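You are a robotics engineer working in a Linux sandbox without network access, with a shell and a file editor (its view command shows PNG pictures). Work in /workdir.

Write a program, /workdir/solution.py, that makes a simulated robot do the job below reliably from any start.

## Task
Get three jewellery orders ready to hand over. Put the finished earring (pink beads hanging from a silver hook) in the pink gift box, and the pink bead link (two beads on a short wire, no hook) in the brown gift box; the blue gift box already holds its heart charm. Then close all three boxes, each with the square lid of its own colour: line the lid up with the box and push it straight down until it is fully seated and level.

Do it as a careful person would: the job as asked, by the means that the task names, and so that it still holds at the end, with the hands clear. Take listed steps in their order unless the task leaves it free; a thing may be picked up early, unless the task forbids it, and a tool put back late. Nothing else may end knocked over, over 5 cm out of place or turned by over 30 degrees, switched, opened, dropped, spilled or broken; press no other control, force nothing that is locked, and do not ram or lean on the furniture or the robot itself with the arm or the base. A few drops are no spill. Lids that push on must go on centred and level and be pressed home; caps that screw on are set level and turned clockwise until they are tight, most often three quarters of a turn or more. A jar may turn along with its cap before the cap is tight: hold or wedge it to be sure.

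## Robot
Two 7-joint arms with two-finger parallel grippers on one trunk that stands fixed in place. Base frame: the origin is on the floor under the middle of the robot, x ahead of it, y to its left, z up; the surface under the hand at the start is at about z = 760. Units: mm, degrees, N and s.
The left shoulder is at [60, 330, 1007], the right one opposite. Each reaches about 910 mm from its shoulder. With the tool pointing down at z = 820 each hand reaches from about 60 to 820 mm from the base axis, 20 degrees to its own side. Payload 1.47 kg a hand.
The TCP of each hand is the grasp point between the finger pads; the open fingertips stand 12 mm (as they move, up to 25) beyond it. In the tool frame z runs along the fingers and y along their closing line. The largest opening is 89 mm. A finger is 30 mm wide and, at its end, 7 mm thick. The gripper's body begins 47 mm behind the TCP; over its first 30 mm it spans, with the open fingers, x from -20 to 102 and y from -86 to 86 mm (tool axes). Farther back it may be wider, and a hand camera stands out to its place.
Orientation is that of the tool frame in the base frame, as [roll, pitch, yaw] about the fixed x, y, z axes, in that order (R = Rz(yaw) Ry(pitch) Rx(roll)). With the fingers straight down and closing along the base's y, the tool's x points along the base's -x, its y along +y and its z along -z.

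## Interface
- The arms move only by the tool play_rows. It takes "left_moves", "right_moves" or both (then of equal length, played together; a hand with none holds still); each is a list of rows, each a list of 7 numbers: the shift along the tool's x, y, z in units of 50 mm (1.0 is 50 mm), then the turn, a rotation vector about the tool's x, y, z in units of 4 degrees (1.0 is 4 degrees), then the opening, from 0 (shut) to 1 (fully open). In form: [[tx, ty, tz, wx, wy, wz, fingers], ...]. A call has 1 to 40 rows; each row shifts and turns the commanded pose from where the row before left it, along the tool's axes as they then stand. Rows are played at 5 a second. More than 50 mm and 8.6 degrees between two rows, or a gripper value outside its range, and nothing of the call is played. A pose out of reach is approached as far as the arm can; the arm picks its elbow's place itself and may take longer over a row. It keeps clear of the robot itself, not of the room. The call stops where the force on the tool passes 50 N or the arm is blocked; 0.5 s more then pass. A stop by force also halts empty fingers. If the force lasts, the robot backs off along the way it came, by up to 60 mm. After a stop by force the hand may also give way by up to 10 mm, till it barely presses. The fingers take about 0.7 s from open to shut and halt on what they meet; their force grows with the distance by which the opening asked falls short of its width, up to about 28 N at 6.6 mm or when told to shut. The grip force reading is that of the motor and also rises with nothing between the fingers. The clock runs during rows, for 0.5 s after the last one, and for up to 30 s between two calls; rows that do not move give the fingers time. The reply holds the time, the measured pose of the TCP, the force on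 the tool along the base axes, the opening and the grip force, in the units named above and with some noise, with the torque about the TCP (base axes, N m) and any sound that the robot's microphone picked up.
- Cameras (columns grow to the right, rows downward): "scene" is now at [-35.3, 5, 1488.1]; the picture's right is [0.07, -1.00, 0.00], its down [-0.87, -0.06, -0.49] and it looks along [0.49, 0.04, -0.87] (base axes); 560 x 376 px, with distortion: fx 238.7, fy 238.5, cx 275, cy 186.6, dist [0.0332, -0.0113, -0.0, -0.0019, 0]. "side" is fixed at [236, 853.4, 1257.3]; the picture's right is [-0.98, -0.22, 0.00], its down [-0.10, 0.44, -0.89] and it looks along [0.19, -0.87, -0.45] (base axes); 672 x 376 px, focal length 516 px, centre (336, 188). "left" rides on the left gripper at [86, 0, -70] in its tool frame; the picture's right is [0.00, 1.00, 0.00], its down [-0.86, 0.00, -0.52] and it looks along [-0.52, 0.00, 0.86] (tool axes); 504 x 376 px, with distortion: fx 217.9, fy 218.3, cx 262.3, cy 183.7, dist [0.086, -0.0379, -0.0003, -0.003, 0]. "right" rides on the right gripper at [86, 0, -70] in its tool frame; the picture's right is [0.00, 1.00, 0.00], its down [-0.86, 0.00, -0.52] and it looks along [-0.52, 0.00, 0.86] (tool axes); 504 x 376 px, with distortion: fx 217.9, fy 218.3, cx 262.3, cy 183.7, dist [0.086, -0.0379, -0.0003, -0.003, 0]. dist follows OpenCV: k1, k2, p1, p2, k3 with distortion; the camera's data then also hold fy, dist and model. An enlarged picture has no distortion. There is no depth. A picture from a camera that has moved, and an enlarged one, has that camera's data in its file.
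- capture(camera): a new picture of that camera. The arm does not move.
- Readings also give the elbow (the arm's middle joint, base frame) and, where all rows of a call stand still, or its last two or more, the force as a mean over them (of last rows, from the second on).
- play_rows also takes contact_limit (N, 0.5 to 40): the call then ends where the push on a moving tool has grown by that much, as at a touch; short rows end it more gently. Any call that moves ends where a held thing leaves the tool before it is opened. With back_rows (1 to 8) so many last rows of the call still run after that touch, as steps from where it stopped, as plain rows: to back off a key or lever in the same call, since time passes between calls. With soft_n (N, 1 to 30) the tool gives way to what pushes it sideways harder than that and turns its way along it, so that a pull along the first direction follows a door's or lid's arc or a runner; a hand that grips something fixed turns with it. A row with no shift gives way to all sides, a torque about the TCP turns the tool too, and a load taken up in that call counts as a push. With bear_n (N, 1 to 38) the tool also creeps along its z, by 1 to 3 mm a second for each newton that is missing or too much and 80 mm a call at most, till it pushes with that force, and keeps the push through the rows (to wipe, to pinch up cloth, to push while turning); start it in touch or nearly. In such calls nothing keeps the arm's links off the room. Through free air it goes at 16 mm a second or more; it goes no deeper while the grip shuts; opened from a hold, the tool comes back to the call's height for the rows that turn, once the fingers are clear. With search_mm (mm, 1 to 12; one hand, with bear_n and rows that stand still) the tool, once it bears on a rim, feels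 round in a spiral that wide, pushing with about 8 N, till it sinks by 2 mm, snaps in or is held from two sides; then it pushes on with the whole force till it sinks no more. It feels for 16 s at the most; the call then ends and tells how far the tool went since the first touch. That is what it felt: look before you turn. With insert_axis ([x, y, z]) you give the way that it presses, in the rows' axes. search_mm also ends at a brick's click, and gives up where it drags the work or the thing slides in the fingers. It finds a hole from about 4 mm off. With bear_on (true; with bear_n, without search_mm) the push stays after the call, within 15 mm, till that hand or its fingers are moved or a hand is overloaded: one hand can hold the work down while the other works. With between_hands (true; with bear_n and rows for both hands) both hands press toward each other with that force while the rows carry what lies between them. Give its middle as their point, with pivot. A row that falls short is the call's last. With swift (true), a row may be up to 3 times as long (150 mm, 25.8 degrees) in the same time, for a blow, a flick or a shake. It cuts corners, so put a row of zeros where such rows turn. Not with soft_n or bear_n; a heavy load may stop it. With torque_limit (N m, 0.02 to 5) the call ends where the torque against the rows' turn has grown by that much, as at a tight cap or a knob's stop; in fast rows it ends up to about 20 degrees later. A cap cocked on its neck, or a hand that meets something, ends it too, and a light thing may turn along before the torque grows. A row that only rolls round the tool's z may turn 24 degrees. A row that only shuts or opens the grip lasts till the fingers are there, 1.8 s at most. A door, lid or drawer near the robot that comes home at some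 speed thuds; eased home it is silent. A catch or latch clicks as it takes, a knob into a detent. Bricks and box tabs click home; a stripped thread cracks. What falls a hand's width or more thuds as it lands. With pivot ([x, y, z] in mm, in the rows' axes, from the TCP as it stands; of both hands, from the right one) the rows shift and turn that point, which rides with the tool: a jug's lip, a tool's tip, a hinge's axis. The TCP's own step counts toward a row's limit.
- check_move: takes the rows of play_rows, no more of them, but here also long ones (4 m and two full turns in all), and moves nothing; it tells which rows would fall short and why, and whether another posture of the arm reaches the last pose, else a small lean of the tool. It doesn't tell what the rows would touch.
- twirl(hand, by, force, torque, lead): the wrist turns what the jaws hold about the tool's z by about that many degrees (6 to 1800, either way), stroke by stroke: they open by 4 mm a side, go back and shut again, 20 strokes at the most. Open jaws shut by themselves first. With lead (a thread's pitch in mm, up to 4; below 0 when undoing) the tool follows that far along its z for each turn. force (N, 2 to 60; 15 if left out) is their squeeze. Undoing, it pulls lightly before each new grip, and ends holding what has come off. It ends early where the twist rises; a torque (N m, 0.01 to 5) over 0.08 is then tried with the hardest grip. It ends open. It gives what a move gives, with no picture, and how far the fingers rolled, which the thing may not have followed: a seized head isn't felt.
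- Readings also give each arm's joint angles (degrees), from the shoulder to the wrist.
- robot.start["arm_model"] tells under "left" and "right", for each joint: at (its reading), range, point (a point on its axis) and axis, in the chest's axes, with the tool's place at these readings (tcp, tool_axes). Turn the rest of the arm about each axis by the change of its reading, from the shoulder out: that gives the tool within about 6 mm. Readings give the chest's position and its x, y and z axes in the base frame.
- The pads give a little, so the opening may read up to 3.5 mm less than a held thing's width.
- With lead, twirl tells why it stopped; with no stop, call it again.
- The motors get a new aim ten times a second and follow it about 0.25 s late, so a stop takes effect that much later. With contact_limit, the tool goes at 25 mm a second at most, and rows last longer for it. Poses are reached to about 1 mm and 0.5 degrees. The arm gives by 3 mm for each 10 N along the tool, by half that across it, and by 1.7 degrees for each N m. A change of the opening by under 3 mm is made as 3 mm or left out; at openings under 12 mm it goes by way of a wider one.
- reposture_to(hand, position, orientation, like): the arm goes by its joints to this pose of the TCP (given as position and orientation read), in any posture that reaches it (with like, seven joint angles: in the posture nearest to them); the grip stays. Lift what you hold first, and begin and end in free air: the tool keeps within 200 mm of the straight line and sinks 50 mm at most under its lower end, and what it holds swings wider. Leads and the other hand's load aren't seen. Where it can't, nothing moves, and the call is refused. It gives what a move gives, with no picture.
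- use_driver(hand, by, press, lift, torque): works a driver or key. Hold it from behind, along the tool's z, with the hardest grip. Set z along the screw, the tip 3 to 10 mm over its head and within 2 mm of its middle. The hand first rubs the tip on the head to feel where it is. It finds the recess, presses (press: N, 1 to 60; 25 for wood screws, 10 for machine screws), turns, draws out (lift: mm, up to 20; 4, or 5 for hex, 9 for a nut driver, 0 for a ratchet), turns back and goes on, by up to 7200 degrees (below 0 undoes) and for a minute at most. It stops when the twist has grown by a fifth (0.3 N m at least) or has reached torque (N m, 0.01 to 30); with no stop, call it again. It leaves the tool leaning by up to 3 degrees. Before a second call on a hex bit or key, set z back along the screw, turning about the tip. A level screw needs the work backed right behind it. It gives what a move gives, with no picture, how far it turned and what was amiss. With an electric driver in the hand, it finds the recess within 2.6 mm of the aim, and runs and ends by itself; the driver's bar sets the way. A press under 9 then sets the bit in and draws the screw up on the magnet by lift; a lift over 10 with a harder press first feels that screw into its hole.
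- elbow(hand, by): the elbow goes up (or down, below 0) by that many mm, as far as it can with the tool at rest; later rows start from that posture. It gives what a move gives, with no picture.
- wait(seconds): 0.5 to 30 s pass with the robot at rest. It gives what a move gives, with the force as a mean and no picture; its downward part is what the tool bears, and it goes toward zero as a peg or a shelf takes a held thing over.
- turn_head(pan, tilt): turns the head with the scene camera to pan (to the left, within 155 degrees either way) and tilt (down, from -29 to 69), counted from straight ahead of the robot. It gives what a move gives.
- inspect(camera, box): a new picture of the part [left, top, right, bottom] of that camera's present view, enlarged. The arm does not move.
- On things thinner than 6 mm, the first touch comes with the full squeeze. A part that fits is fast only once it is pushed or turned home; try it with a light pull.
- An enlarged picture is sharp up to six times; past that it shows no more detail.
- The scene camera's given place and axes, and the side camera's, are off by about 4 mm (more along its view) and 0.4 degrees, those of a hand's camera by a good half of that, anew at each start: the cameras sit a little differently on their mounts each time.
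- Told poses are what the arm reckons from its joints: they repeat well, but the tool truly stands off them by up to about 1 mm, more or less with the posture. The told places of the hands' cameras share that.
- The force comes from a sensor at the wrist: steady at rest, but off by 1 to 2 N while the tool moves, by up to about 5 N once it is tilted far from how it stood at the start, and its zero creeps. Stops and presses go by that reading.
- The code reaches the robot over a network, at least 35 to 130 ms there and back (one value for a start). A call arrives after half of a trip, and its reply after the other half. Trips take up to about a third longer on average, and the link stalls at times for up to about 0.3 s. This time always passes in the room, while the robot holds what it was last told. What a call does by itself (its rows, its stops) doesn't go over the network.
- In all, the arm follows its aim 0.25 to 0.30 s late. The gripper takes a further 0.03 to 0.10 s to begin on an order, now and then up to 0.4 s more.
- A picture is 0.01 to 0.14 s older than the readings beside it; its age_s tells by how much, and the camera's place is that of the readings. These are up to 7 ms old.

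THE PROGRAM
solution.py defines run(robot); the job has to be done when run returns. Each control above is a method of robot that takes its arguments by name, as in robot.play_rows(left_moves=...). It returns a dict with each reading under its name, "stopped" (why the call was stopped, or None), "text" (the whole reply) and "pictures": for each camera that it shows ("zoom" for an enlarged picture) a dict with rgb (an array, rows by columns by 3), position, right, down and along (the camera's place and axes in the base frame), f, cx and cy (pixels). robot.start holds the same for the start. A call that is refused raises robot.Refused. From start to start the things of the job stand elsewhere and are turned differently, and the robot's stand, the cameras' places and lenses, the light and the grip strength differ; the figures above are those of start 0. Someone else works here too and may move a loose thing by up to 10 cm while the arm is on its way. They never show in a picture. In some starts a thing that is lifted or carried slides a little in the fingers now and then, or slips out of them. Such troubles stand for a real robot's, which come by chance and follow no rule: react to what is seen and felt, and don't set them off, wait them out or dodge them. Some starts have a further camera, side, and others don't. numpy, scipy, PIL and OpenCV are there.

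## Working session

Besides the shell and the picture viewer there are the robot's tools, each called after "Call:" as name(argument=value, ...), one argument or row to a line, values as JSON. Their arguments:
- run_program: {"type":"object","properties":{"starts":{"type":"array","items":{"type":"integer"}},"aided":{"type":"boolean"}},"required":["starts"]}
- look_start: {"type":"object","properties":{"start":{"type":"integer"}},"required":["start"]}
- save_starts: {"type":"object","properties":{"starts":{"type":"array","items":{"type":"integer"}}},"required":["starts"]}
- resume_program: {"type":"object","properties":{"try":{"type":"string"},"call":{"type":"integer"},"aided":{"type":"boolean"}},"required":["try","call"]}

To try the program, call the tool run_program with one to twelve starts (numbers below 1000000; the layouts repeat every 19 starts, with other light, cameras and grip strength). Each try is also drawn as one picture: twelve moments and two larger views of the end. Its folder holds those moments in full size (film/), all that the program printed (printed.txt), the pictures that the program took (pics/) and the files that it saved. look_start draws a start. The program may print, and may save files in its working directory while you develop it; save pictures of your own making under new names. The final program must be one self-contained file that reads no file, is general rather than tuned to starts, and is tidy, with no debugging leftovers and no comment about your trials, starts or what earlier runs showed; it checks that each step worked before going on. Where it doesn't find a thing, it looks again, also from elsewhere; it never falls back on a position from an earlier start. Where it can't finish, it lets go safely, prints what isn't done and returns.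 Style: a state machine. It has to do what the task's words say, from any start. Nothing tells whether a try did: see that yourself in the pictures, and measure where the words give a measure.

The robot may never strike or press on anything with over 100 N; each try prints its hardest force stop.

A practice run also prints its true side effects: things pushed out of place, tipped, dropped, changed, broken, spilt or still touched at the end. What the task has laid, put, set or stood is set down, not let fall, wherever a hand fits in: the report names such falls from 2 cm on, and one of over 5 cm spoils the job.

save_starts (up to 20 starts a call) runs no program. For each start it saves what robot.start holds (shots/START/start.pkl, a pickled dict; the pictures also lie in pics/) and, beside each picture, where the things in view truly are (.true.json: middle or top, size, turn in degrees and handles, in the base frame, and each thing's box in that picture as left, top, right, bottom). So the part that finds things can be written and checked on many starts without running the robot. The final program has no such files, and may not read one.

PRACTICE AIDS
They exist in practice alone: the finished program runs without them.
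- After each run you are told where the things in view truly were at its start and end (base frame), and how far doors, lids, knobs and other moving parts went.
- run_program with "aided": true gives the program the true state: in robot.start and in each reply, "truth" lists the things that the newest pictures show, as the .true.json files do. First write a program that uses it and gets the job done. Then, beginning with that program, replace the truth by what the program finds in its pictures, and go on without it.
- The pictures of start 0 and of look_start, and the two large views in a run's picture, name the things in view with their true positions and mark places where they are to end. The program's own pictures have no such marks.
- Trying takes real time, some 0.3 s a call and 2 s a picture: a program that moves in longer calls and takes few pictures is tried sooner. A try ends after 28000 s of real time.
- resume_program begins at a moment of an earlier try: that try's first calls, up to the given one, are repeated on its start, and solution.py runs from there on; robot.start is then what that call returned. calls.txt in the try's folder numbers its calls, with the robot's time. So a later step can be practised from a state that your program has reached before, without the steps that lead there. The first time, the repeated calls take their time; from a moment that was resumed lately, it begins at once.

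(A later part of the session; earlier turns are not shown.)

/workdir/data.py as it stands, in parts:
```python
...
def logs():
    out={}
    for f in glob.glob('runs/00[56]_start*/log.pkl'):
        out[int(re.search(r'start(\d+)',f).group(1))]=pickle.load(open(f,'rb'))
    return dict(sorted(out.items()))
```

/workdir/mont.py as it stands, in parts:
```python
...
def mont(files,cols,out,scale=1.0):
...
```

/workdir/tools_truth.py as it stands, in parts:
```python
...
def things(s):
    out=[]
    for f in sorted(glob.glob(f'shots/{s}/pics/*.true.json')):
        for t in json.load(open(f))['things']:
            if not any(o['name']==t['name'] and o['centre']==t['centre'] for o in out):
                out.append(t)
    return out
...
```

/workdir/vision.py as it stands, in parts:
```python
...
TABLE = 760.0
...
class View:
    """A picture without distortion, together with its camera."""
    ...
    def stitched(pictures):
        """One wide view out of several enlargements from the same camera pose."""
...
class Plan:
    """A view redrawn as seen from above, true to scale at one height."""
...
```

```bash
cd /workdir && ls -la && cat vision.py
```

```text
total 88
drwxr-xr-x  7 agent agent  4096 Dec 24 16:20 .
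drwxr-xr-x 22 root  root   4096 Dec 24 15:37 ..
-rw-r--r--  1 agent agent  1851 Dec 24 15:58 base.py
-rw-r--r--  1 agent agent   228 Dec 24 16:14 data.py
-rw-r--r--  1 agent agent   613 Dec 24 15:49 mont.py
drwxr-xr-x  2 agent agent  4096 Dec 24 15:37 pics
drwxr-xr-x 24 agent agent  4096 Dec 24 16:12 runs
drwxr-xr-x 21 agent agent  4096 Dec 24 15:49 shots
-rw-r--r--  1 agent agent  3822 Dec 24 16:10 solution.py
drwxr-xr-x  3 agent agent  4096 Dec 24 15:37 start0
-rw-r--r--  1 agent agent   620 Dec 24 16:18 t2.py
-rw-r--r--  1 agent agent   914 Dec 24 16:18 t3.py
-rw-r--r--  1 agent agent  1967 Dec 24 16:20 t4.py
-rw-r--r--  1 agent agent   915 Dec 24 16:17 t_survey.py
-rw-r--r--  1 agent agent   752 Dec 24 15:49 tools_truth.py
drwxr-xr-x  2 agent agent  4096 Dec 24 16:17 view
-rw-r--r--  1 agent agent 18042 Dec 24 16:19 vision.py
"""Pack two pieces of jewellery into their gift boxes and close three boxes.

The head camera surveys the bench, the hand cameras measure each thing just
before it is touched, and a state machine checks every step before the next.
Units are mm, degrees, N and s; places are in the robot's base frame.
"""
from dataclasses import dataclass, field

import cv2
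import numpy as np
from scipy import ndimage
from scipy.spatial.transform import Rotation

# ------------------------------------------------------------------ the things
TABLE = 760.0
BOX_HALF, BOX_HEIGHT, BOX_WALL = 35.0, 26.0, 1.5
LID_HALF, LID_HEIGHT = 37.0, 12.0
RIM = TABLE + BOX_HEIGHT
LID_LYING = TABLE + LID_HEIGHT          # top of a lid that lies on the bench
LID_SEATED = RIM + 1.3                  # top of a lid that is pressed home
BEAD_RADIUS = 3.0
# Hue of the card as (log red/green, log blue/green), relative to the grey bench.
HUES = {"pink": np.array([0.15, 0.075]),
        "brown": np.array([0.15, -0.265]),
        "blue": np.array([-0.195, 0.03])}
BEAD_HUE = np.array([0.89, 0.45])       # as a direction only
UP = np.array([0.0, 0.0, 1.0])
SIDES = [np.array(n, float) for n in ((1, 0, 0), (0, 1, 0), (-1, 0, 0), (0, -1, 0))]


def unit(v):
    return v / np.linalg.norm(v, axis=-1, keepdims=True)


def heading(yaw):
    return np.array([np.cos(np.radians(yaw)), np.sin(np.radians(yaw)), 0.0])


def wrap(angle, period=360.0):
    return (angle + period / 2) % period - period / 2


def at_height(point, z):
    return np.array([point[0], point[1], z], float)


def apart(a, b):
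    return float(np.hypot(a[0] - b[0], a[1] - b[1]))


@dataclass
class Pose:
    """A frame. For a box or a lid it sits in the middle of the top."""
    p: np.ndarray
    r: Rotation

    @staticmethod
    def level(point, yaw):
        return Pose(np.array(point, float), Rotation.from_euler("z", yaw, degrees=True))

    def __mul__(self, other):
        return Pose(self.apply(other.p), self.r * other.r)

    def apply(self, points):
        return self.r.apply(points) + self.p

    def inverse(self):
        return Pose(-self.r.inv().apply(self.p), self.r.inv())

    def moved(self, shift):
        return Pose(self.p + shift, self.r)

    @property
    def yaw(self):
        x = self.r.apply([1.0, 0, 0])
        return float(np.degrees(np.arctan2(x[1], x[0])))

    @property
    def tilt(self):
        return float(np.degrees(np.arccos(min(1.0, abs(self.r.apply(UP)[2])))))


def block(half_x, half_y, z_low, z_high):
    return np.array([[x, y, z] for x in (-half_x, half_x) for y in (-half_y, half_y)
                     for z in (z_low, z_high)], float)


# -------------------------------------------------------------------- pictures
def log_hue(rgb):
    logs = np.log(rgb + 4.0)
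    return np.stack([logs[..., 0] - logs[..., 1], logs[..., 2] - logs[..., 1]], -1)


def log_light(rgb):
    return np.log(rgb.mean(-1) + 4.0)


def likeness(hue, colour):
    """From 0 to 1: how much a hue looks like the card of this colour."""
    size = np.linalg.norm(HUES[colour])
    axis = HUES[colour] / size
    along = hue @ axis / size
    across = np.abs(hue @ np.array([-axis[1], axis[0]])) / size
    return (np.clip(along, 0, 1) * np.clip(2.0 - across / 0.35, 0, 1)
            * np.clip(3.5 - along, 0, 1)).astype(np.float32)


class View:
    """A picture without distortion, together with its camera."""

    def __init__(self, picture, shift=0.0):
        self.rgb = picture["rgb"].astype(np.float32)
        self.origin = np.asarray(picture["position"], float) + shift
        self.axes = np.array([picture["right"], picture["down"], picture["along"]], float)
        self.f = picture["f"]
        self.centre = np.array([picture["cx"], picture["cy"]]) - 0.5
        self.clear = self.rgb.max(-1) > 0
        self._grey = None

    @staticmethod
    def stitched(pictures):
        """One wide view out of several enlargements from the same camera pose."""
        f = pictures[0]["f"]
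        boxes = [(np.array([[0, 0], p["rgb"].shape[1::-1]]) - [p["cx"], p["cy"]]) * f / p["f"]
                 for p in pictures]
        low, high = np.min(boxes, (0, 1)), np.max(boxes, (0, 1))
        size = tuple(int(n) for n in high - low)
        total = np.zeros(size[::-1] + (4,), np.float32)
        for p, box in zip(pictures, boxes):
            scale = f / p["f"]
            to_wide = np.column_stack([scale * np.eye(2), box[0] - low + (scale - 1) / 2])
            inside = np.pad(np.ones(np.subtract(p["rgb"].shape[:2], 4), np.uint8), 2)
            weight = cv2.distanceTransform(inside, cv2.DIST_L1, 3)[..., None]
            total += cv2.warpAffine(np.dstack([p["rgb"] * weight, weight]), to_wide, size)
        rgb = total[..., :3] / np.maximum(total[..., 3:], 1e-6)
        return View({**pictures[0], "rgb": rgb, "cx": -low[0], "cy": -low[1]})

    def depth(self, points):
        return (points - self.origin) @ self.axes[2]

    def project(self, points):
        local = (points - self.origin) @ self.axes.T
        return self.f * local[..., :2] / np.maximum(local[..., 2:], 1e-3) + self.centre

    def sample(self, pixels):
        return cv2.remap(self.rgb, pixels.astype(np.float32), None, cv2.INTER_LINEAR,
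                         borderMode=cv2.BORDER_REPLICATE)

    def shows(self, pixels):
        col, row = np.moveaxis(np.round(np.clip(pixels, -1, 1e5)).astype(int), -1, 0)
        rows, cols = self.clear.shape
        inside = (col >= 0) & (col < cols) & (row >= 0) & (row < rows)
        return inside & self.clear[np.clip(row, 0, rows - 1), np.clip(col, 0, cols - 1)]

    def without(self, *solids):
        """The same view, blind where these convex solids stand in the way."""
        view = object.__new__(View)
        mask = self.clear.astype(np.uint8)
        for corners in solids:
            outline = np.clip(self.project(corners), -1e4, 1e4).astype(np.int32)
            cv2.fillConvexPoly(mask, cv2.convexHull(outline), 0)
        view.__dict__.update(self.__dict__, clear=mask > 0)
        return view

    @property
    def grey(self):
        """The hue of the bare bench: the commonest one among the light pixels."""
        if self._grey is None:
            smooth = cv2.blur(self.rgb, (5, 5))[::4, ::4][self.clear[::4, ::4]]
            hues = log_hue(smooth[smooth.mean(-1) > 0.6 * np.median(smooth)])
            grey = np.median(hues, 0)
            for radius in (0.1, 0.05, 0.05):
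                near = hues[np.linalg.norm(hues - grey, axis=1) < radius]
                grey = np.median(near, 0) if len(near) else grey
            self._grey = grey
        return self._grey


class Plan:
    """A view redrawn as seen from above, true to scale at one height."""

    def __init__(self, view, low, high, z, step):
        self.low, self.z, self.step = np.array(low[:2], float), z, step
        x, y = np.meshgrid(np.arange(low[0], high[0], step),
                           np.arange(low[1], high[1], step), indexing="ij")
        points = np.dstack([x, y, np.full_like(x, z)])
        pixels = view.project(points)
        pixels_per_cell = step * view.f / max(view.depth(points.mean((0, 1))), 50.0)
        source = cv2.GaussianBlur(view.rgb, (0, 0), max(0.3, 0.35 * pixels_per_cell))
        self.rgb = cv2.remap(source, pixels.astype(np.float32), None, cv2.INTER_LINEAR,
                             borderMode=cv2.BORDER_REPLICATE)
        self.seen = view.shows(pixels)
        self.hue = log_hue(self.rgb) - view.grey.astype(np.float32)
        self.light = log_light(self.rgb)

    @staticmethod
    def around(view, point, radius, z, step):
        return Plan(view, point - radius, point + radius, z, step)

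    def points(self, cells):
        xy = self.low + np.asarray(cells) * self.step
        return np.concatenate([xy, np.full(xy.shape[:-1] + (1,), self.z)], -1)

    def background(self, layer, width):
        """The local median of a layer over about this width."""
        skip = max(1, round(width / self.step / 9))
        filled = np.where(self.seen, layer, np.median(layer[self.seen]) if self.seen.any() else 0)
        small = cv2.resize(filled.astype(np.float32), None, fx=1 / skip, fy=1 / skip,
                           interpolation=cv2.INTER_AREA)
        small = ndimage.median_filter(small, 9, mode="nearest")
        return cv2.resize(small, layer.shape[::-1], interpolation=cv2.INTER_LINEAR)

    def local_hue(self, width):
        return self.hue - np.dstack([self.background(self.hue[..., i], width) for i in (0, 1)])

    def squares(self, layer, bands, turn, least, most):
        """Best places for a square pattern: bands of (from, to, weight) round its middle."""
        reach = int(1.42 * bands[-1][1] / self.step) + 1
        x, y = np.mgrid[-reach:reach + 1, -reach:reach + 1] * self.step
        layer = np.where(self.seen, layer, 0).astype(np.float32)
        yaws, scores = np.arange(0, 90, turn), []
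        for yaw in yaws:
            c, s, _ = heading(yaw)
            out = np.maximum(np.abs(c * x + s * y), np.abs(c * y - s * x))
            masks = [np.clip((np.minimum(out - a, b - out)) / self.step + 0.5, 0, 1)
                     for a, b, _ in bands]
            kernel = sum(band[2] * m / m.sum() for band, m in zip(bands, masks))
            scores.append(cv2.filter2D(layer, -1, kernel.astype(np.float32),
                                       borderType=cv2.BORDER_CONSTANT))
        best, which = np.max(scores, 0), np.argmax(scores, 0)
        peaks = np.argwhere((best == ndimage.maximum_filter(best, int(30 / self.step)))
                            & (best > least))
        peaks = sorted(map(tuple, peaks), key=lambda cell: -best[cell])[:most]
        return [Pose.level(self.points(cell), yaws[which[cell]]) for cell in peaks]


# ---------------------------------------------------------------- edge fitting
FLAT = (1, 1, 0, 0, 0, 1)       # which of x, y, z and the three turns a fit may change
LEVEL = (1, 1, 1, 0, 0, 1)
FREE = (1, 1, 1, 1, 1, 1)
SHIFT = (1, 1, 1, 0, 0, 0)
PROFILE_STEP = 0.5              # pixels between the samples across an edge


@dataclass
class Fit:
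    pose: Pose
    share: float = 0.0          # of the visible outline, the part that matches
    length: float = 0.0         # the length that matches


def slope(profiles):
    return ndimage.gaussian_filter1d(profiles, 1.0 / PROFILE_STEP, axis=1, order=1,
                                     mode="nearest") / PROFILE_STEP


def fit_edges(view, pose, outline, respond, reaches, free):
    """Move a pose till the edges of its outline lie on the peaks of a response.

    outline(pose, view) lists (start, end, outward) in the thing's own frame;
    respond(profiles, pixels per mm) rates the samples across those edges.
    """
    fit, free = Fit(pose), np.array(free, bool)
    for reach in reaches:
        body, runs, outs = [], [], []
        for start, end, outward in outline(pose, view):
            count = max(2, int(np.linalg.norm(end - start) / 1.5))
            body += list(np.linspace(start, end, count + 2)[1:-1])
            runs += [unit(end - start)] * count
            outs += [outward] * count
        body = np.array(body)
        points = pose.apply(body)
        pixels = view.project(points)
        run = unit(view.project(points + pose.r.apply(runs)) - pixels)
        out = view.project(points + pose.r.apply(outs)) - pixels
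        normal = run[:, ::-1] * [1, -1]
        across = (out * normal).sum(1)
        normal *= np.where(across < 0, -1, 1)[:, None]
        scale = view.f / max(np.median(view.depth(points)), 20.0)
        keep = view.shows(pixels - 2 * normal) & view.shows(pixels + 2 * normal)
        if keep.sum() < 8:
            return Fit(pose)
        body, pixels, normal, run = body[keep], pixels[keep], normal[keep], run[keep]
        span, margin = max(reach * scale, 1.5), 1.5 * scale + 3
        offsets = np.arange(-(span + margin), span + margin, PROFILE_STEP)
        lines = pixels[:, None] + offsets[:, None] * normal[:, None]
        profiles = np.mean([view.sample(lines + k * max(0.5 * scale, 1) * run[:, None])
                            for k in (-1, -0.5, 0, 0.5, 1)], 0)
        response = respond(profiles, np.abs(across[keep]))
        peak = np.argmax(np.where(np.abs(offsets) <= span, response, -np.inf), 1)
        before, top, after = (response[np.arange(len(peak)), peak + k] for k in (-1, 0, 1))
        found = (top > 1) & (top >= before) & (top >= after)
        fine = 0.5 * (after - before) / np.maximum(2 * top - before - after, 1e-6)
        targets = pixels + (offsets[peak] + PROFILE_STEP * np.clip(fine, -1, 1))[:, None] * normal
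        tolerance = max(0.2 * reach * scale, 0.5)
        for widen in (4, 2, 1, 1):
            points = pose.apply(body)
            pixels = view.project(points)
            misses = ((targets - pixels) * normal).sum(1)
            by_shift = np.stack([((view.project(points + 0.1 * e) - pixels) * normal).sum(1) * 10
                                 for e in np.eye(3)], 1)
            jacobian = np.hstack([by_shift, np.cross(points - pose.p, by_shift) / 40])[:, free]
            weighted = jacobian.T * found / (1 + (misses / (widen * tolerance)) ** 2) ** 2
            change = np.zeros(6)
            change[free] = np.linalg.solve(
                weighted @ jacobian + 0.01 * scale ** 2 * np.eye(free.sum()), weighted @ misses)
            pose = Pose(pose.p + change[:3], Rotation.from_rotvec(change[3:] / 40) * pose.r)
        good = found & (np.abs(misses) < max(0.35 * scale, 0.9))
        fit = Fit(pose, good.mean(), 1.5 * good.sum())
    return fit


def any_edge(profiles, _):
    return np.linalg.norm(slope(profiles), axis=2) / (0.012 * profiles.mean((1, 2))[:, None] + 0.3)


def dark_edge(profiles, _):
    return slope(profiles.mean(2)) / 5.0


def colour_edge(view, colour):
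    def respond(profiles, _):
        smooth = ndimage.uniform_filter1d(profiles, 3, axis=1)
        return -slope(likeness(log_hue(smooth) - view.grey, colour)) / 0.05
    return respond


def light_line(profiles, scales):
    """Response to a box's rim: two edges a wall apart, mostly with the lighter part between."""
    rise = slope(log_light(profiles))
    half = np.maximum(0.5 * BOX_WALL * scales, 1.0)[:, None] / PROFILE_STEP
    rows, cols = np.indices(rise.shape).astype(float)
    inner = ndimage.map_coordinates(rise, [rows, cols - half], order=1, mode="nearest")
    outer = -ndimage.map_coordinates(rise, [rows, cols + half], order=1, mode="nearest")
    return sum(np.tanh(np.maximum(edge, -0.25 * edge) / 0.12) for edge in (inner, outer)) / 0.1


def faces_camera(pose, view, normal, half):
    return (pose.inverse().apply(view.origin) @ normal) > half


def rim_outline(pose, view):
    half = BOX_HALF - BOX_WALL / 2
    return [(half * n - (half - 1) * np.cross(UP, n), half * n + (half - 1) * np.cross(UP, n), n)
            for n in SIDES]


def lid_outline(pose, view):
    """The silhouette: the lower edge of each side in view, else its upper edge."""
    edges = []
    shown = [faces_camera(pose, view, n, LID_HALF) for n in SIDES]
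    for i, n in enumerate(SIDES):
        along = SIDES[(i + 1) % 4]
        middle = LID_HALF * n - LID_HEIGHT * UP * shown[i]
        edges.append((middle - (LID_HALF - 1) * along, middle + (LID_HALF - 1) * along, n))
        if shown[i] != shown[(i + 1) % 4]:
            corner = LID_HALF * (n + along)
            edges.append((corner, corner - LID_HEIGHT * UP, along if shown[i] else n))
    return edges


def fit_box(view, pose, free, reach=5.0):
    rough = fit_edges(view, pose, rim_outline, light_line, (reach, 0.6 * reach), FLAT)
    return fit_edges(view, rough.pose, rim_outline, light_line, (2.5, 1.5, 0.8), free)


def fit_lid(view, pose, colour, free, reach=6.0):
    rough = fit_edges(view, pose, lid_outline, colour_edge(view, colour),
                      (reach, 0.6 * reach, 2.0), free)
    if view.f / view.depth(rough.pose.p) < 1.5:
        return rough
    return fit_edges(view, rough.pose, lid_outline, any_edge, (1.0, 0.7), free)


# -------------------------------------------------------------- boxes and lids
def wall_colours(view, box):
    """How much the outer walls in view look like each colour."""
    spots = [BOX_HALF * n + a * np.cross(UP, n) - d * UP for n in SIDES
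             if faces_camera(box, view, n, BOX_HALF + 0.12 * (view.origin[2] - RIM))
             for a in np.linspace(-30, 30, 21) for d in (7, 11, 15, 19)]
    pixels = view.project(box.apply(np.reshape(spots, (-1, 3)))) if spots else np.zeros((0, 2))
    pixels = pixels[view.shows(pixels)]
    if len(pixels) < 20:
        return dict.fromkeys(HUES, 0.0)
    hue = log_hue(view.sample(pixels[None])[0]) - view.grey
    return {colour: float(likeness(hue, colour).mean()) for colour in HUES}


def find_boxes(view, low, high, free=FLAT):
    """The open boxes in a part of the bench, as {colour: pose}."""
    plan = Plan(view, low, high, RIM, 1.25)
    detail = np.clip(plan.light - cv2.GaussianBlur(plan.light, (0, 0), 2.5), -0.05, 0.05) / 0.05
    bands = ((29.5, 32.5, -0.7), (33.0, 35.5, 1.0), (36.0, 38.5, -0.3))
    ranked = []
    for guess in plan.squares(detail, bands, 3, 0.25, 8):
        fit = fit_box(view, guess, free, 3.5)
        walls = wall_colours(view, fit.pose)
        colour = max(walls, key=walls.get)
        if fit.share > 0.6 and fit.length > 150 and walls[colour] > 0.3:
            ranked.append((fit.share + walls[colour], colour, fit.pose))
    return {colour: pose for _, colour, pose in sorted(ranked, key=lambda r: r[0])}


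def find_lid(view, colour, low, high, z=LID_LYING, free=FLAT):
    """The best fit of this colour's lid in a part of the bench, or None."""
    plan = Plan(view, low, high, z, 2.0)
    bands = ((-9.0, 35.0, 1.0), (40.0, 48.0, -0.5))
    fits = [fit_lid(view, guess, colour, free)
            for guess in plan.squares(likeness(plan.hue, colour), bands, 5, 0.5, 3)]
    fits = [fit for fit in fits if fit.share > 0.53 and fit.length > 150]
    return max(fits, key=lambda fit: fit.share, default=None)
```

```bash
cd /workdir && cat base.py data.py mont.py solution.py && ls runs && nproc
```

```text
import numpy as np, cv2, time
from scipy.spatial.transform import Rotation as Rot
def down(yaw):
    return Rot.from_euler('xyz',[180,0,180+yaw],degrees=True)
class H:
    def __init__(s,robot,last=None):
        s.r=robot; s.last=last or robot.start; s.op={'left':1.,'right':1.}
        s.cmd={h:s.pose(h) for h in ('left','right')}
    def pose(s,h):
        return np.array(s.last[h+'_position']),Rot.from_euler('xyz',s.last[h+'_orientation'],degrees=True)
    def rows(s,h,p,R,op,step=40,turn=8):
        p0,R0=s.cmd[h]; p=np.array(p,float)
        rv=(R0.inv()*R).as_rotvec(degrees=True)
        n=int(max(1,np.ceil(np.linalg.norm(p-p0)/step),np.ceil(np.linalg.norm(rv)/turn)))
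        out=[]
        for i in range(n):
            Ri=R0*Rot.from_rotvec(rv*i/n,degrees=True)
            out.append(list(Ri.inv().apply((p-p0)/n)/50)+list(rv/n/4)+[op])
        return out
    def go(s,h,p,R,op=None,step=40,hold=0,**kw):
        if op is not None: s.op[h]=op
        rows=s.rows(h,p,R,s.op[h],step)+[[0]*6+[s.op[h]]]*hold
        t=time.time()
        s.last=s.r.play_rows(**{h+'_moves':rows},**kw)
        p1,R1=s.pose(h)
        s.cmd[h]=(np.array(p,float),R)
        if s.last['stopped']:
            s.cmd[h]=(np.array([p[0],p[1],p1[2]]),R)
        print('go',h,np.round(p,1),'err',np.round(p1-p,1),np.round((R1*R.inv()).as_rotvec(degrees=True),2),'F',s.last[h+'_force'],s.last[h+'_torque'],'op',s.last[h+'_opening'],s.last[h+'_grasp_force'],'STOP' if s.last['stopped'] else '',s.last['clock'])
        return s.last
def tip(w):
    return -29.7+np.sqrt(55**2-(w/2-9)**2)
def show(r,names=('gift','bead'),near=None):
    print('   truth',[(t['name'],t['centre'],t.get('yaw'),t.get('tilt'),t.get('now')) for t in r.get('truth',[]) if t['name'].startswith(names) and (near is None or np.hypot(t['centre'][0]-near[0],t['centre'][1]-near[1])<40)])
import pickle,glob,re,numpy as np
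def logs():
    out={}
    for f in glob.glob('runs/00[56]_start*/log.pkl'):
        out[int(re.search(r'start(\d+)',f).group(1))]=pickle.load(open(f,'rb'))
    return dict(sorted(out.items()))
import cv2,numpy as np,sys
def mont(files,cols,out,scale=1.0):
    ims=[cv2.imread(f) if isinstance(f,str) else f for f in files]
    ims=[cv2.resize(i,None,fx=scale,fy=scale,interpolation=cv2.INTER_CUBIC if scale>1 else cv2.INTER_AREA) for i in ims]
    h=max(i.shape[0] for i in ims);w=max(i.shape[1] for i in ims)
    rows=(len(ims)+cols-1)//cols
    M=np.zeros((rows*h,cols*w,3),np.uint8)
    for k,i in enumerate(ims):
        r,c=divmod(k,cols);M[r*h:r*h+i.shape[0],c*w:c*w+i.shape[1]]=i
    cv2.imwrite(out,M)
if __name__=='__main__':
    mont(sys.argv[4:],int(sys.argv[2]),sys.argv[1],float(sys.argv[3]))
import numpy as np, cv2, time
from scipy.spatial.transform import Rotation as Rot
def down(yaw):
    return Rot.from_euler('xyz',[180,0,180+yaw],degrees=True)
class H:
    def __init__(s,robot,last=None):
        s.r=robot; s.last=last or robot.start; s.op={'left':1.,'right':1.}
        s.cmd={h:s.pose(h) for h in ('left','right')}
    def pose(s,h):
        return np.array(s.last[h+'_position']),Rot.from_euler('xyz',s.last[h+'_orientation'],degrees=True)
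    def rows(s,h,p,R,op,step=40,turn=8):
        p0,R0=s.cmd[h]; p=np.array(p,float)
        rv=(R0.inv()*R).as_rotvec(degrees=True)
        n=int(max(1,np.ceil(np.linalg.norm(p-p0)/step),np.ceil(np.linalg.norm(rv)/turn)))
        out=[]
        for i in range(n):
            Ri=R0*Rot.from_rotvec(rv*i/n,degrees=True)
            out.append(list(Ri.inv().apply((p-p0)/n)/50)+list(rv/n/4)+[op])
        return out
    def go(s,h,p,R,op=None,step=40,hold=0,**kw):
        if op is not None: s.op[h]=op
        rows=s.rows(h,p,R,s.op[h],step)+[[0]*6+[s.op[h]]]*hold
        t=time.time()
        s.last=s.r.play_rows(**{h+'_moves':rows},**kw)
        p1,R1=s.pose(h)
        s.cmd[h]=(np.array(p,float),R)
        if np.linalg.norm(p1-p)>4: s.cmd[h]=(p1,R)
        if s.last['stopped']:
            s.cmd[h]=(np.array([p[0],p[1],p1[2]]),R)
        if 0: print('go',h,np.round(p,1),'err',np.round(p1-p,1),np.round((R1*R.inv()).as_rotvec(degrees=True),2),'F',s.last[h+'_force'],s.last[h+'_torque'],'op',s.last[h+'_opening'],s.last[h+'_grasp_force'],'STOP' if s.last['stopped'] else '',s.last['clock'])
        return s.last
def tip(w):
    return -29.7+np.sqrt(55**2-(w/2-9)**2)
def show(r,names=('gift','bead'),near=None):
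    print('   truth',[(t['name'],t['centre'],t.get('yaw'),t.get('tilt'),t.get('now')) for t in r.get('truth',[]) if t['name'].startswith(names) and (near is None or np.hypot(t['centre'][0]-near[0],t['centre'][1]-near[1])<40)])
import pickle
def run(robot):
    a=H(robot); log=[]
    def keep(tag,r,cam='zoom'):
        log.append(dict(tag=tag,pic=r['pictures'][cam],truth=r.get('truth'),last={k:v for k,v in a.last.items() if k not in('pictures','truth')}))
        return r
    R=a.rows('right',[300,-500,1060],down(-45),1,step=45);L=a.rows('left',[300,500,1060],down(45),1,step=45)
    n=max(len(R),len(L)); Z=[0]*6+[1]
    a.last=robot.play_rows(left_moves=L+[Z]*(n-len(L)),right_moves=R+[Z]*(n-len(R)))
    a.cmd={h:a.pose(h) for h in ('left','right')}
    robot.turn_head(pan=0,tilt=55)
    T=[]
    for t in keep('scene',robot.capture(camera='scene'),'scene')['truth']: T.append(t)
    for v in (110,185):
        for u in (80,200,320):
            T+=keep('tile',robot.inspect(camera='scene',box=[u,v,u+140,v+94]))['truth']
    def first(name,key):
        c=[t for t in T if t['name']==name]
        return min(c,key=key) if c else None
    B=[116,60,408,278]
    T+=robot.start['truth']
    def over(h,t,yaw,z,tag):
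        a.go(h,[*t['centre'][:2],z],down(yaw),step=45)
        keep(tag+'_'+h,robot.inspect(camera=h,box=B))
    for h,s,jew in (('right',-1,'bead drop'),('left',1,'bead link')):
        t=first(jew,lambda t:0)
        if t:
            a.go(h,[*t['centre'][:2],900],down(s*45),step=45)
            over(h,t,s*45,835,'jewel')
            keep('jewelzoom_'+h,robot.inspect(camera=h,box=[199,110,325,204]))
        else: pass
        t=first('gift box lid',lambda t:-s*t['centre'][1])
        y=s*((s*t['yaw']-20)%90+20)
        a.go(h,[*t['centre'][:2],880],down(y),step=45)
        over(h,t,y,830,'lid')
        t=first('gift box',lambda t:-s*t['centre'][1])
        y=s*((s*t['yaw']-20)%90+20)
        over(h,t,y,840,'box')
        over(h,t,y+s*70,840,'box')
        over(h,t,y+s*140,840,'box')
        if h=='right':
            a.go(h,[300,-500,1060],down(-90),step=45)
    pickle.dump(log,open('log.pkl','wb'))
002_start0
003_start0
004_start0
005_start1
005_start10
005_start2
005_start3
005_start4
005_start5
005_start6
005_start7
005_start8
005_start9
006_start11
006_start12
006_start13
006_start14
006_start15
006_start16
006_start17
006_start18
006_start19
2
```

View /workdir/start0/pics/000_scene.png

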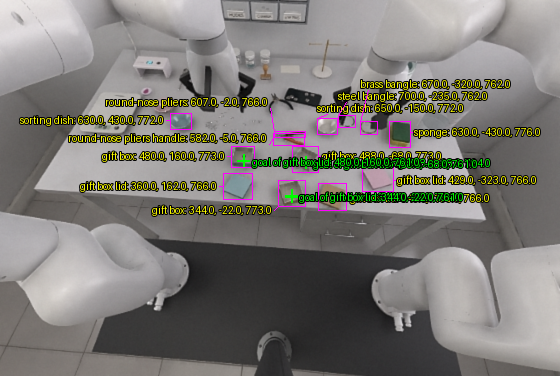

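```bash
cd /workdir && cat > t5.py <<'E'
from data import logs
from mont import mont
import cv2,numpy as np
L=logs()
for tag in ('jewelzoom_right','jewelzoom_left'):
    ims=[]
    for s,log in L.items():
        for e in log:
            if e['tag']==tag:
                im=e['pic']['rgb'][...,::-1].copy(); cv2.putText(im,str(s),(5,30),0,1,(0,0,255),2); ims.append(im)
    mont(ims,5,f'view/{tag}.png',0.55)
e=[e for e in L[1] if e['tag']=='jewel_right'][0]
print(e['pic'].keys(), {k:v for k,v in e['pic'].items() if k!='rgb'})
for t in e['truth']: print(t)
print(e['last'])
E
python3 t5.py
```

```text
Traceback (most recent call last):
  File "/workdir/t5.py", line 12, in <module>
    e=[e for e in L[1] if e['tag']=='jewel_right'][0]
      ~~~~~~~~~~~~~~~~~~~~~~~~~~~~~~~~~~~~~~~~~~~~^^^
IndexError: list index out of range
```

View /workdir/view/jewelzoom_right.png

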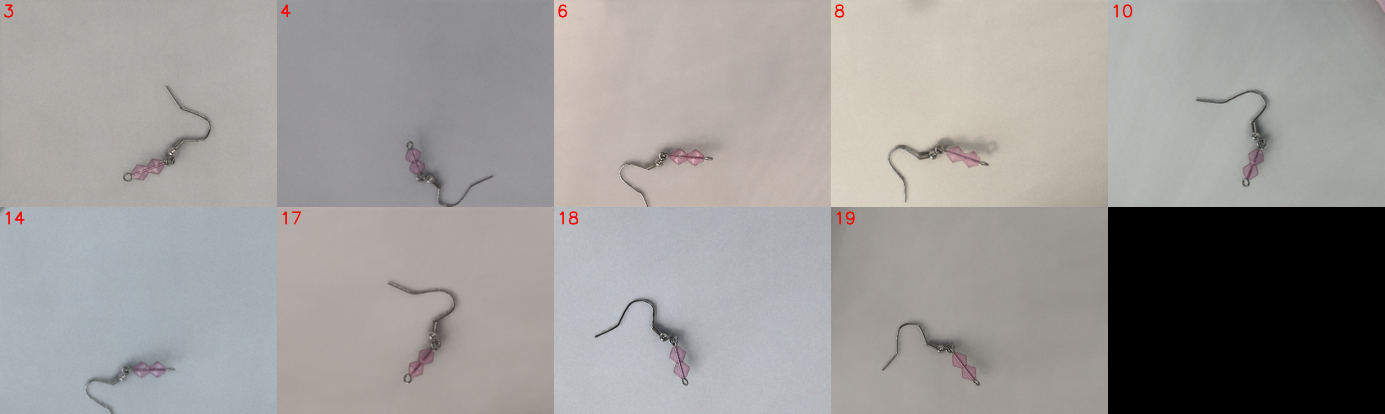

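View /workdir/view/jewelzoom_left.png

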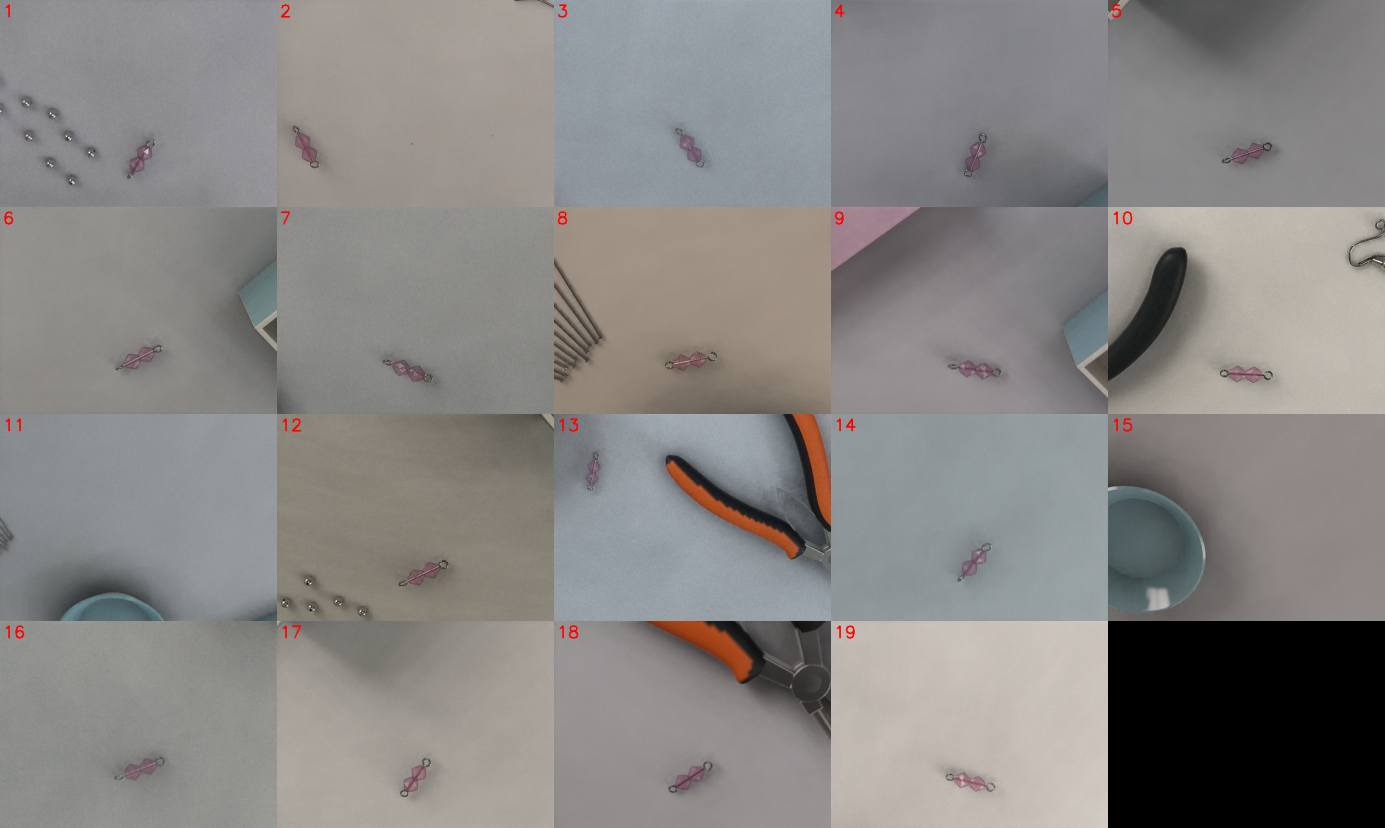

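```bash
cd /workdir && cat tools_truth.py && python3 - <<'E'
from data import logs
L=logs()
for s,log in L.items(): print(s,[e['tag'] for e in log if e['tag'].startswith('jewel_')])
e=[e for e in L[2] if e['tag']=='jewel_right'][0]
print({k:v for k,v in e['pic'].items() if k!='rgb'})
for t in e['truth']: print(t)
print(e['last'])
E
```

```text
import json,glob,sys,pickle
def things(s):
    out=[]
    for f in sorted(glob.glob(f'shots/{s}/pics/*.true.json')):
        for t in json.load(open(f))['things']:
            if not any(o['name']==t['name'] and o['centre']==t['centre'] for o in out):
                out.append(t)
    return out
if __name__=='__main__':
    for s in range(19):
        d=pickle.load(open(f'shots/{s}/start.pkl','rb'))
        print('---',s,d['left_position'],d['right_position'],d['head pan, tilt'],list(d['pictures']),d['chest position'])
        for t in sorted(things(s),key=lambda t:t['name']):
            if s==0 or not any(k in t['name'] for k in ['bangle','dish','sponge','pliers']):
                print('  ',{k:v for k,v in t.items() if k not in('box',)})
1 ['jewel_left']
2 ['jewel_left']
3 ['jewel_right', 'jewel_left']
4 ['jewel_right', 'jewel_left']
5 ['jewel_left']
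6 ['jewel_right', 'jewel_left']
7 ['jewel_left']
8 ['jewel_right', 'jewel_left']
9 ['jewel_left']
10 ['jewel_right', 'jewel_left']
11 ['jewel_left']
12 ['jewel_left']
13 ['jewel_left']
14 ['jewel_right', 'jewel_left']
15 ['jewel_left']
16 ['jewel_left']
17 ['jewel_right', 'jewel_left']
18 ['jewel_right', 'jewel_left']
19 ['jewel_right', 'jewel_left']Traceback (most recent call last):
  File "<stdin>", line 4, in <module>
IndexError: list index out of range
```

```bash
cd /workdir && ls runs/005_start1 && cat > t5.py <<'E'
from data import logs
from mont import mont
from vision import *
from tools_truth import things
L=logs()
ims=[]
for s,log in L.items():
    T=[t for e in log for t in (e['truth'] or [])]+things(s%19)
    e=[t['centre'] for t in T if t['name']=='bead drop']; l=[t['centre'] for t in T if t['name']=='bead link']
    print(s,e[:1],l[:1],sorted({t['name'] for t in T}) if s==1 else '')
for s in (1,2):
    v=View.stitched([e['pic'] for e in L[s] if e['tag']=='tile'])
    p=Plan(v,(170,-620),(880,660),TABLE+3,1.0)
    ims.append(np.ascontiguousarray(p.rgb[::-1,::-1,::-1].astype(np.uint8)))
mont(ims,1,'view/a.png',1.0)
E
python3 t5.py
```

```text
calls.txt
film
film.png
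log.pkl
pics
printed.txt
solution.py
1 [] [[592.0, 236.0, 763.0]] ['bead earring', 'bead link', 'bead tub lid', 'brass bangle', 'ear hook', 'flat-nose pliers', 'flat-nose pliers handle', 'gift box', 'gift box lid', 'heart charm', 'kitchen scale', 'kitchen scale tare button', 'phone', 'round-nose pliers', 'round-nose pliers handle', 'sorting dish', 'spacer bead', 'sponge', 'steel bangle', 'teardrop pendant mould', 'water jug']
2 [[527.0, -228.0, 763.0]] [[749.0, 59.0, 763.0]] 
3 [[531.0, -256.0, 763.0]] [[613.0, 21.0, 763.0]] 
4 [[438.0, -340.0, 763.0]] [[523.0, 31.0, 763.0]] 
5 [] [[527.0, 206.0, 763.0]] 
6 [[468.0, -404.0, 763.0]] [[554.0, 69.0, 763.0]] 
7 [[744.0, -356.0, 766.0]] [[591.0, -3.0, 763.0]] 
8 [[621.0, -516.0, 763.0]] [[709.0, 261.0, 763.0]] 
9 [] [[646.0, 65.0, 763.0]] 
10 [[537.0, -359.0, 763.0]] [[731.0, 121.0, 763.0]] 
11 [] [[729.0, 125.0, 763.0]] 
12 [[558.0, -136.0, 763.0]] [[675.0, 207.0, 763.0]] 
13 [[598.0, -333.0, 763.0]] [[647.0, -134.0, 763.0]] 
14 [[369.0, -336.0, 763.0]] [[574.0, 223.0, 763.0]] 
15 [[662.0, -122.0, 763.0]] [[744.0, 346.0, 763.0]] 
16 [] [[573.0, 27.0, 763.0]] 
17 [[530.0, -420.0, 763.0]] [[526.0, 210.0, 763.0]] 
18 [[408.0, -332.0, 763.0]] [[647.0, -75.0, 763.0]] 
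19 [[529.0, -296.0, 763.0]] [[557.0, 374.0, 763.0]] 
```

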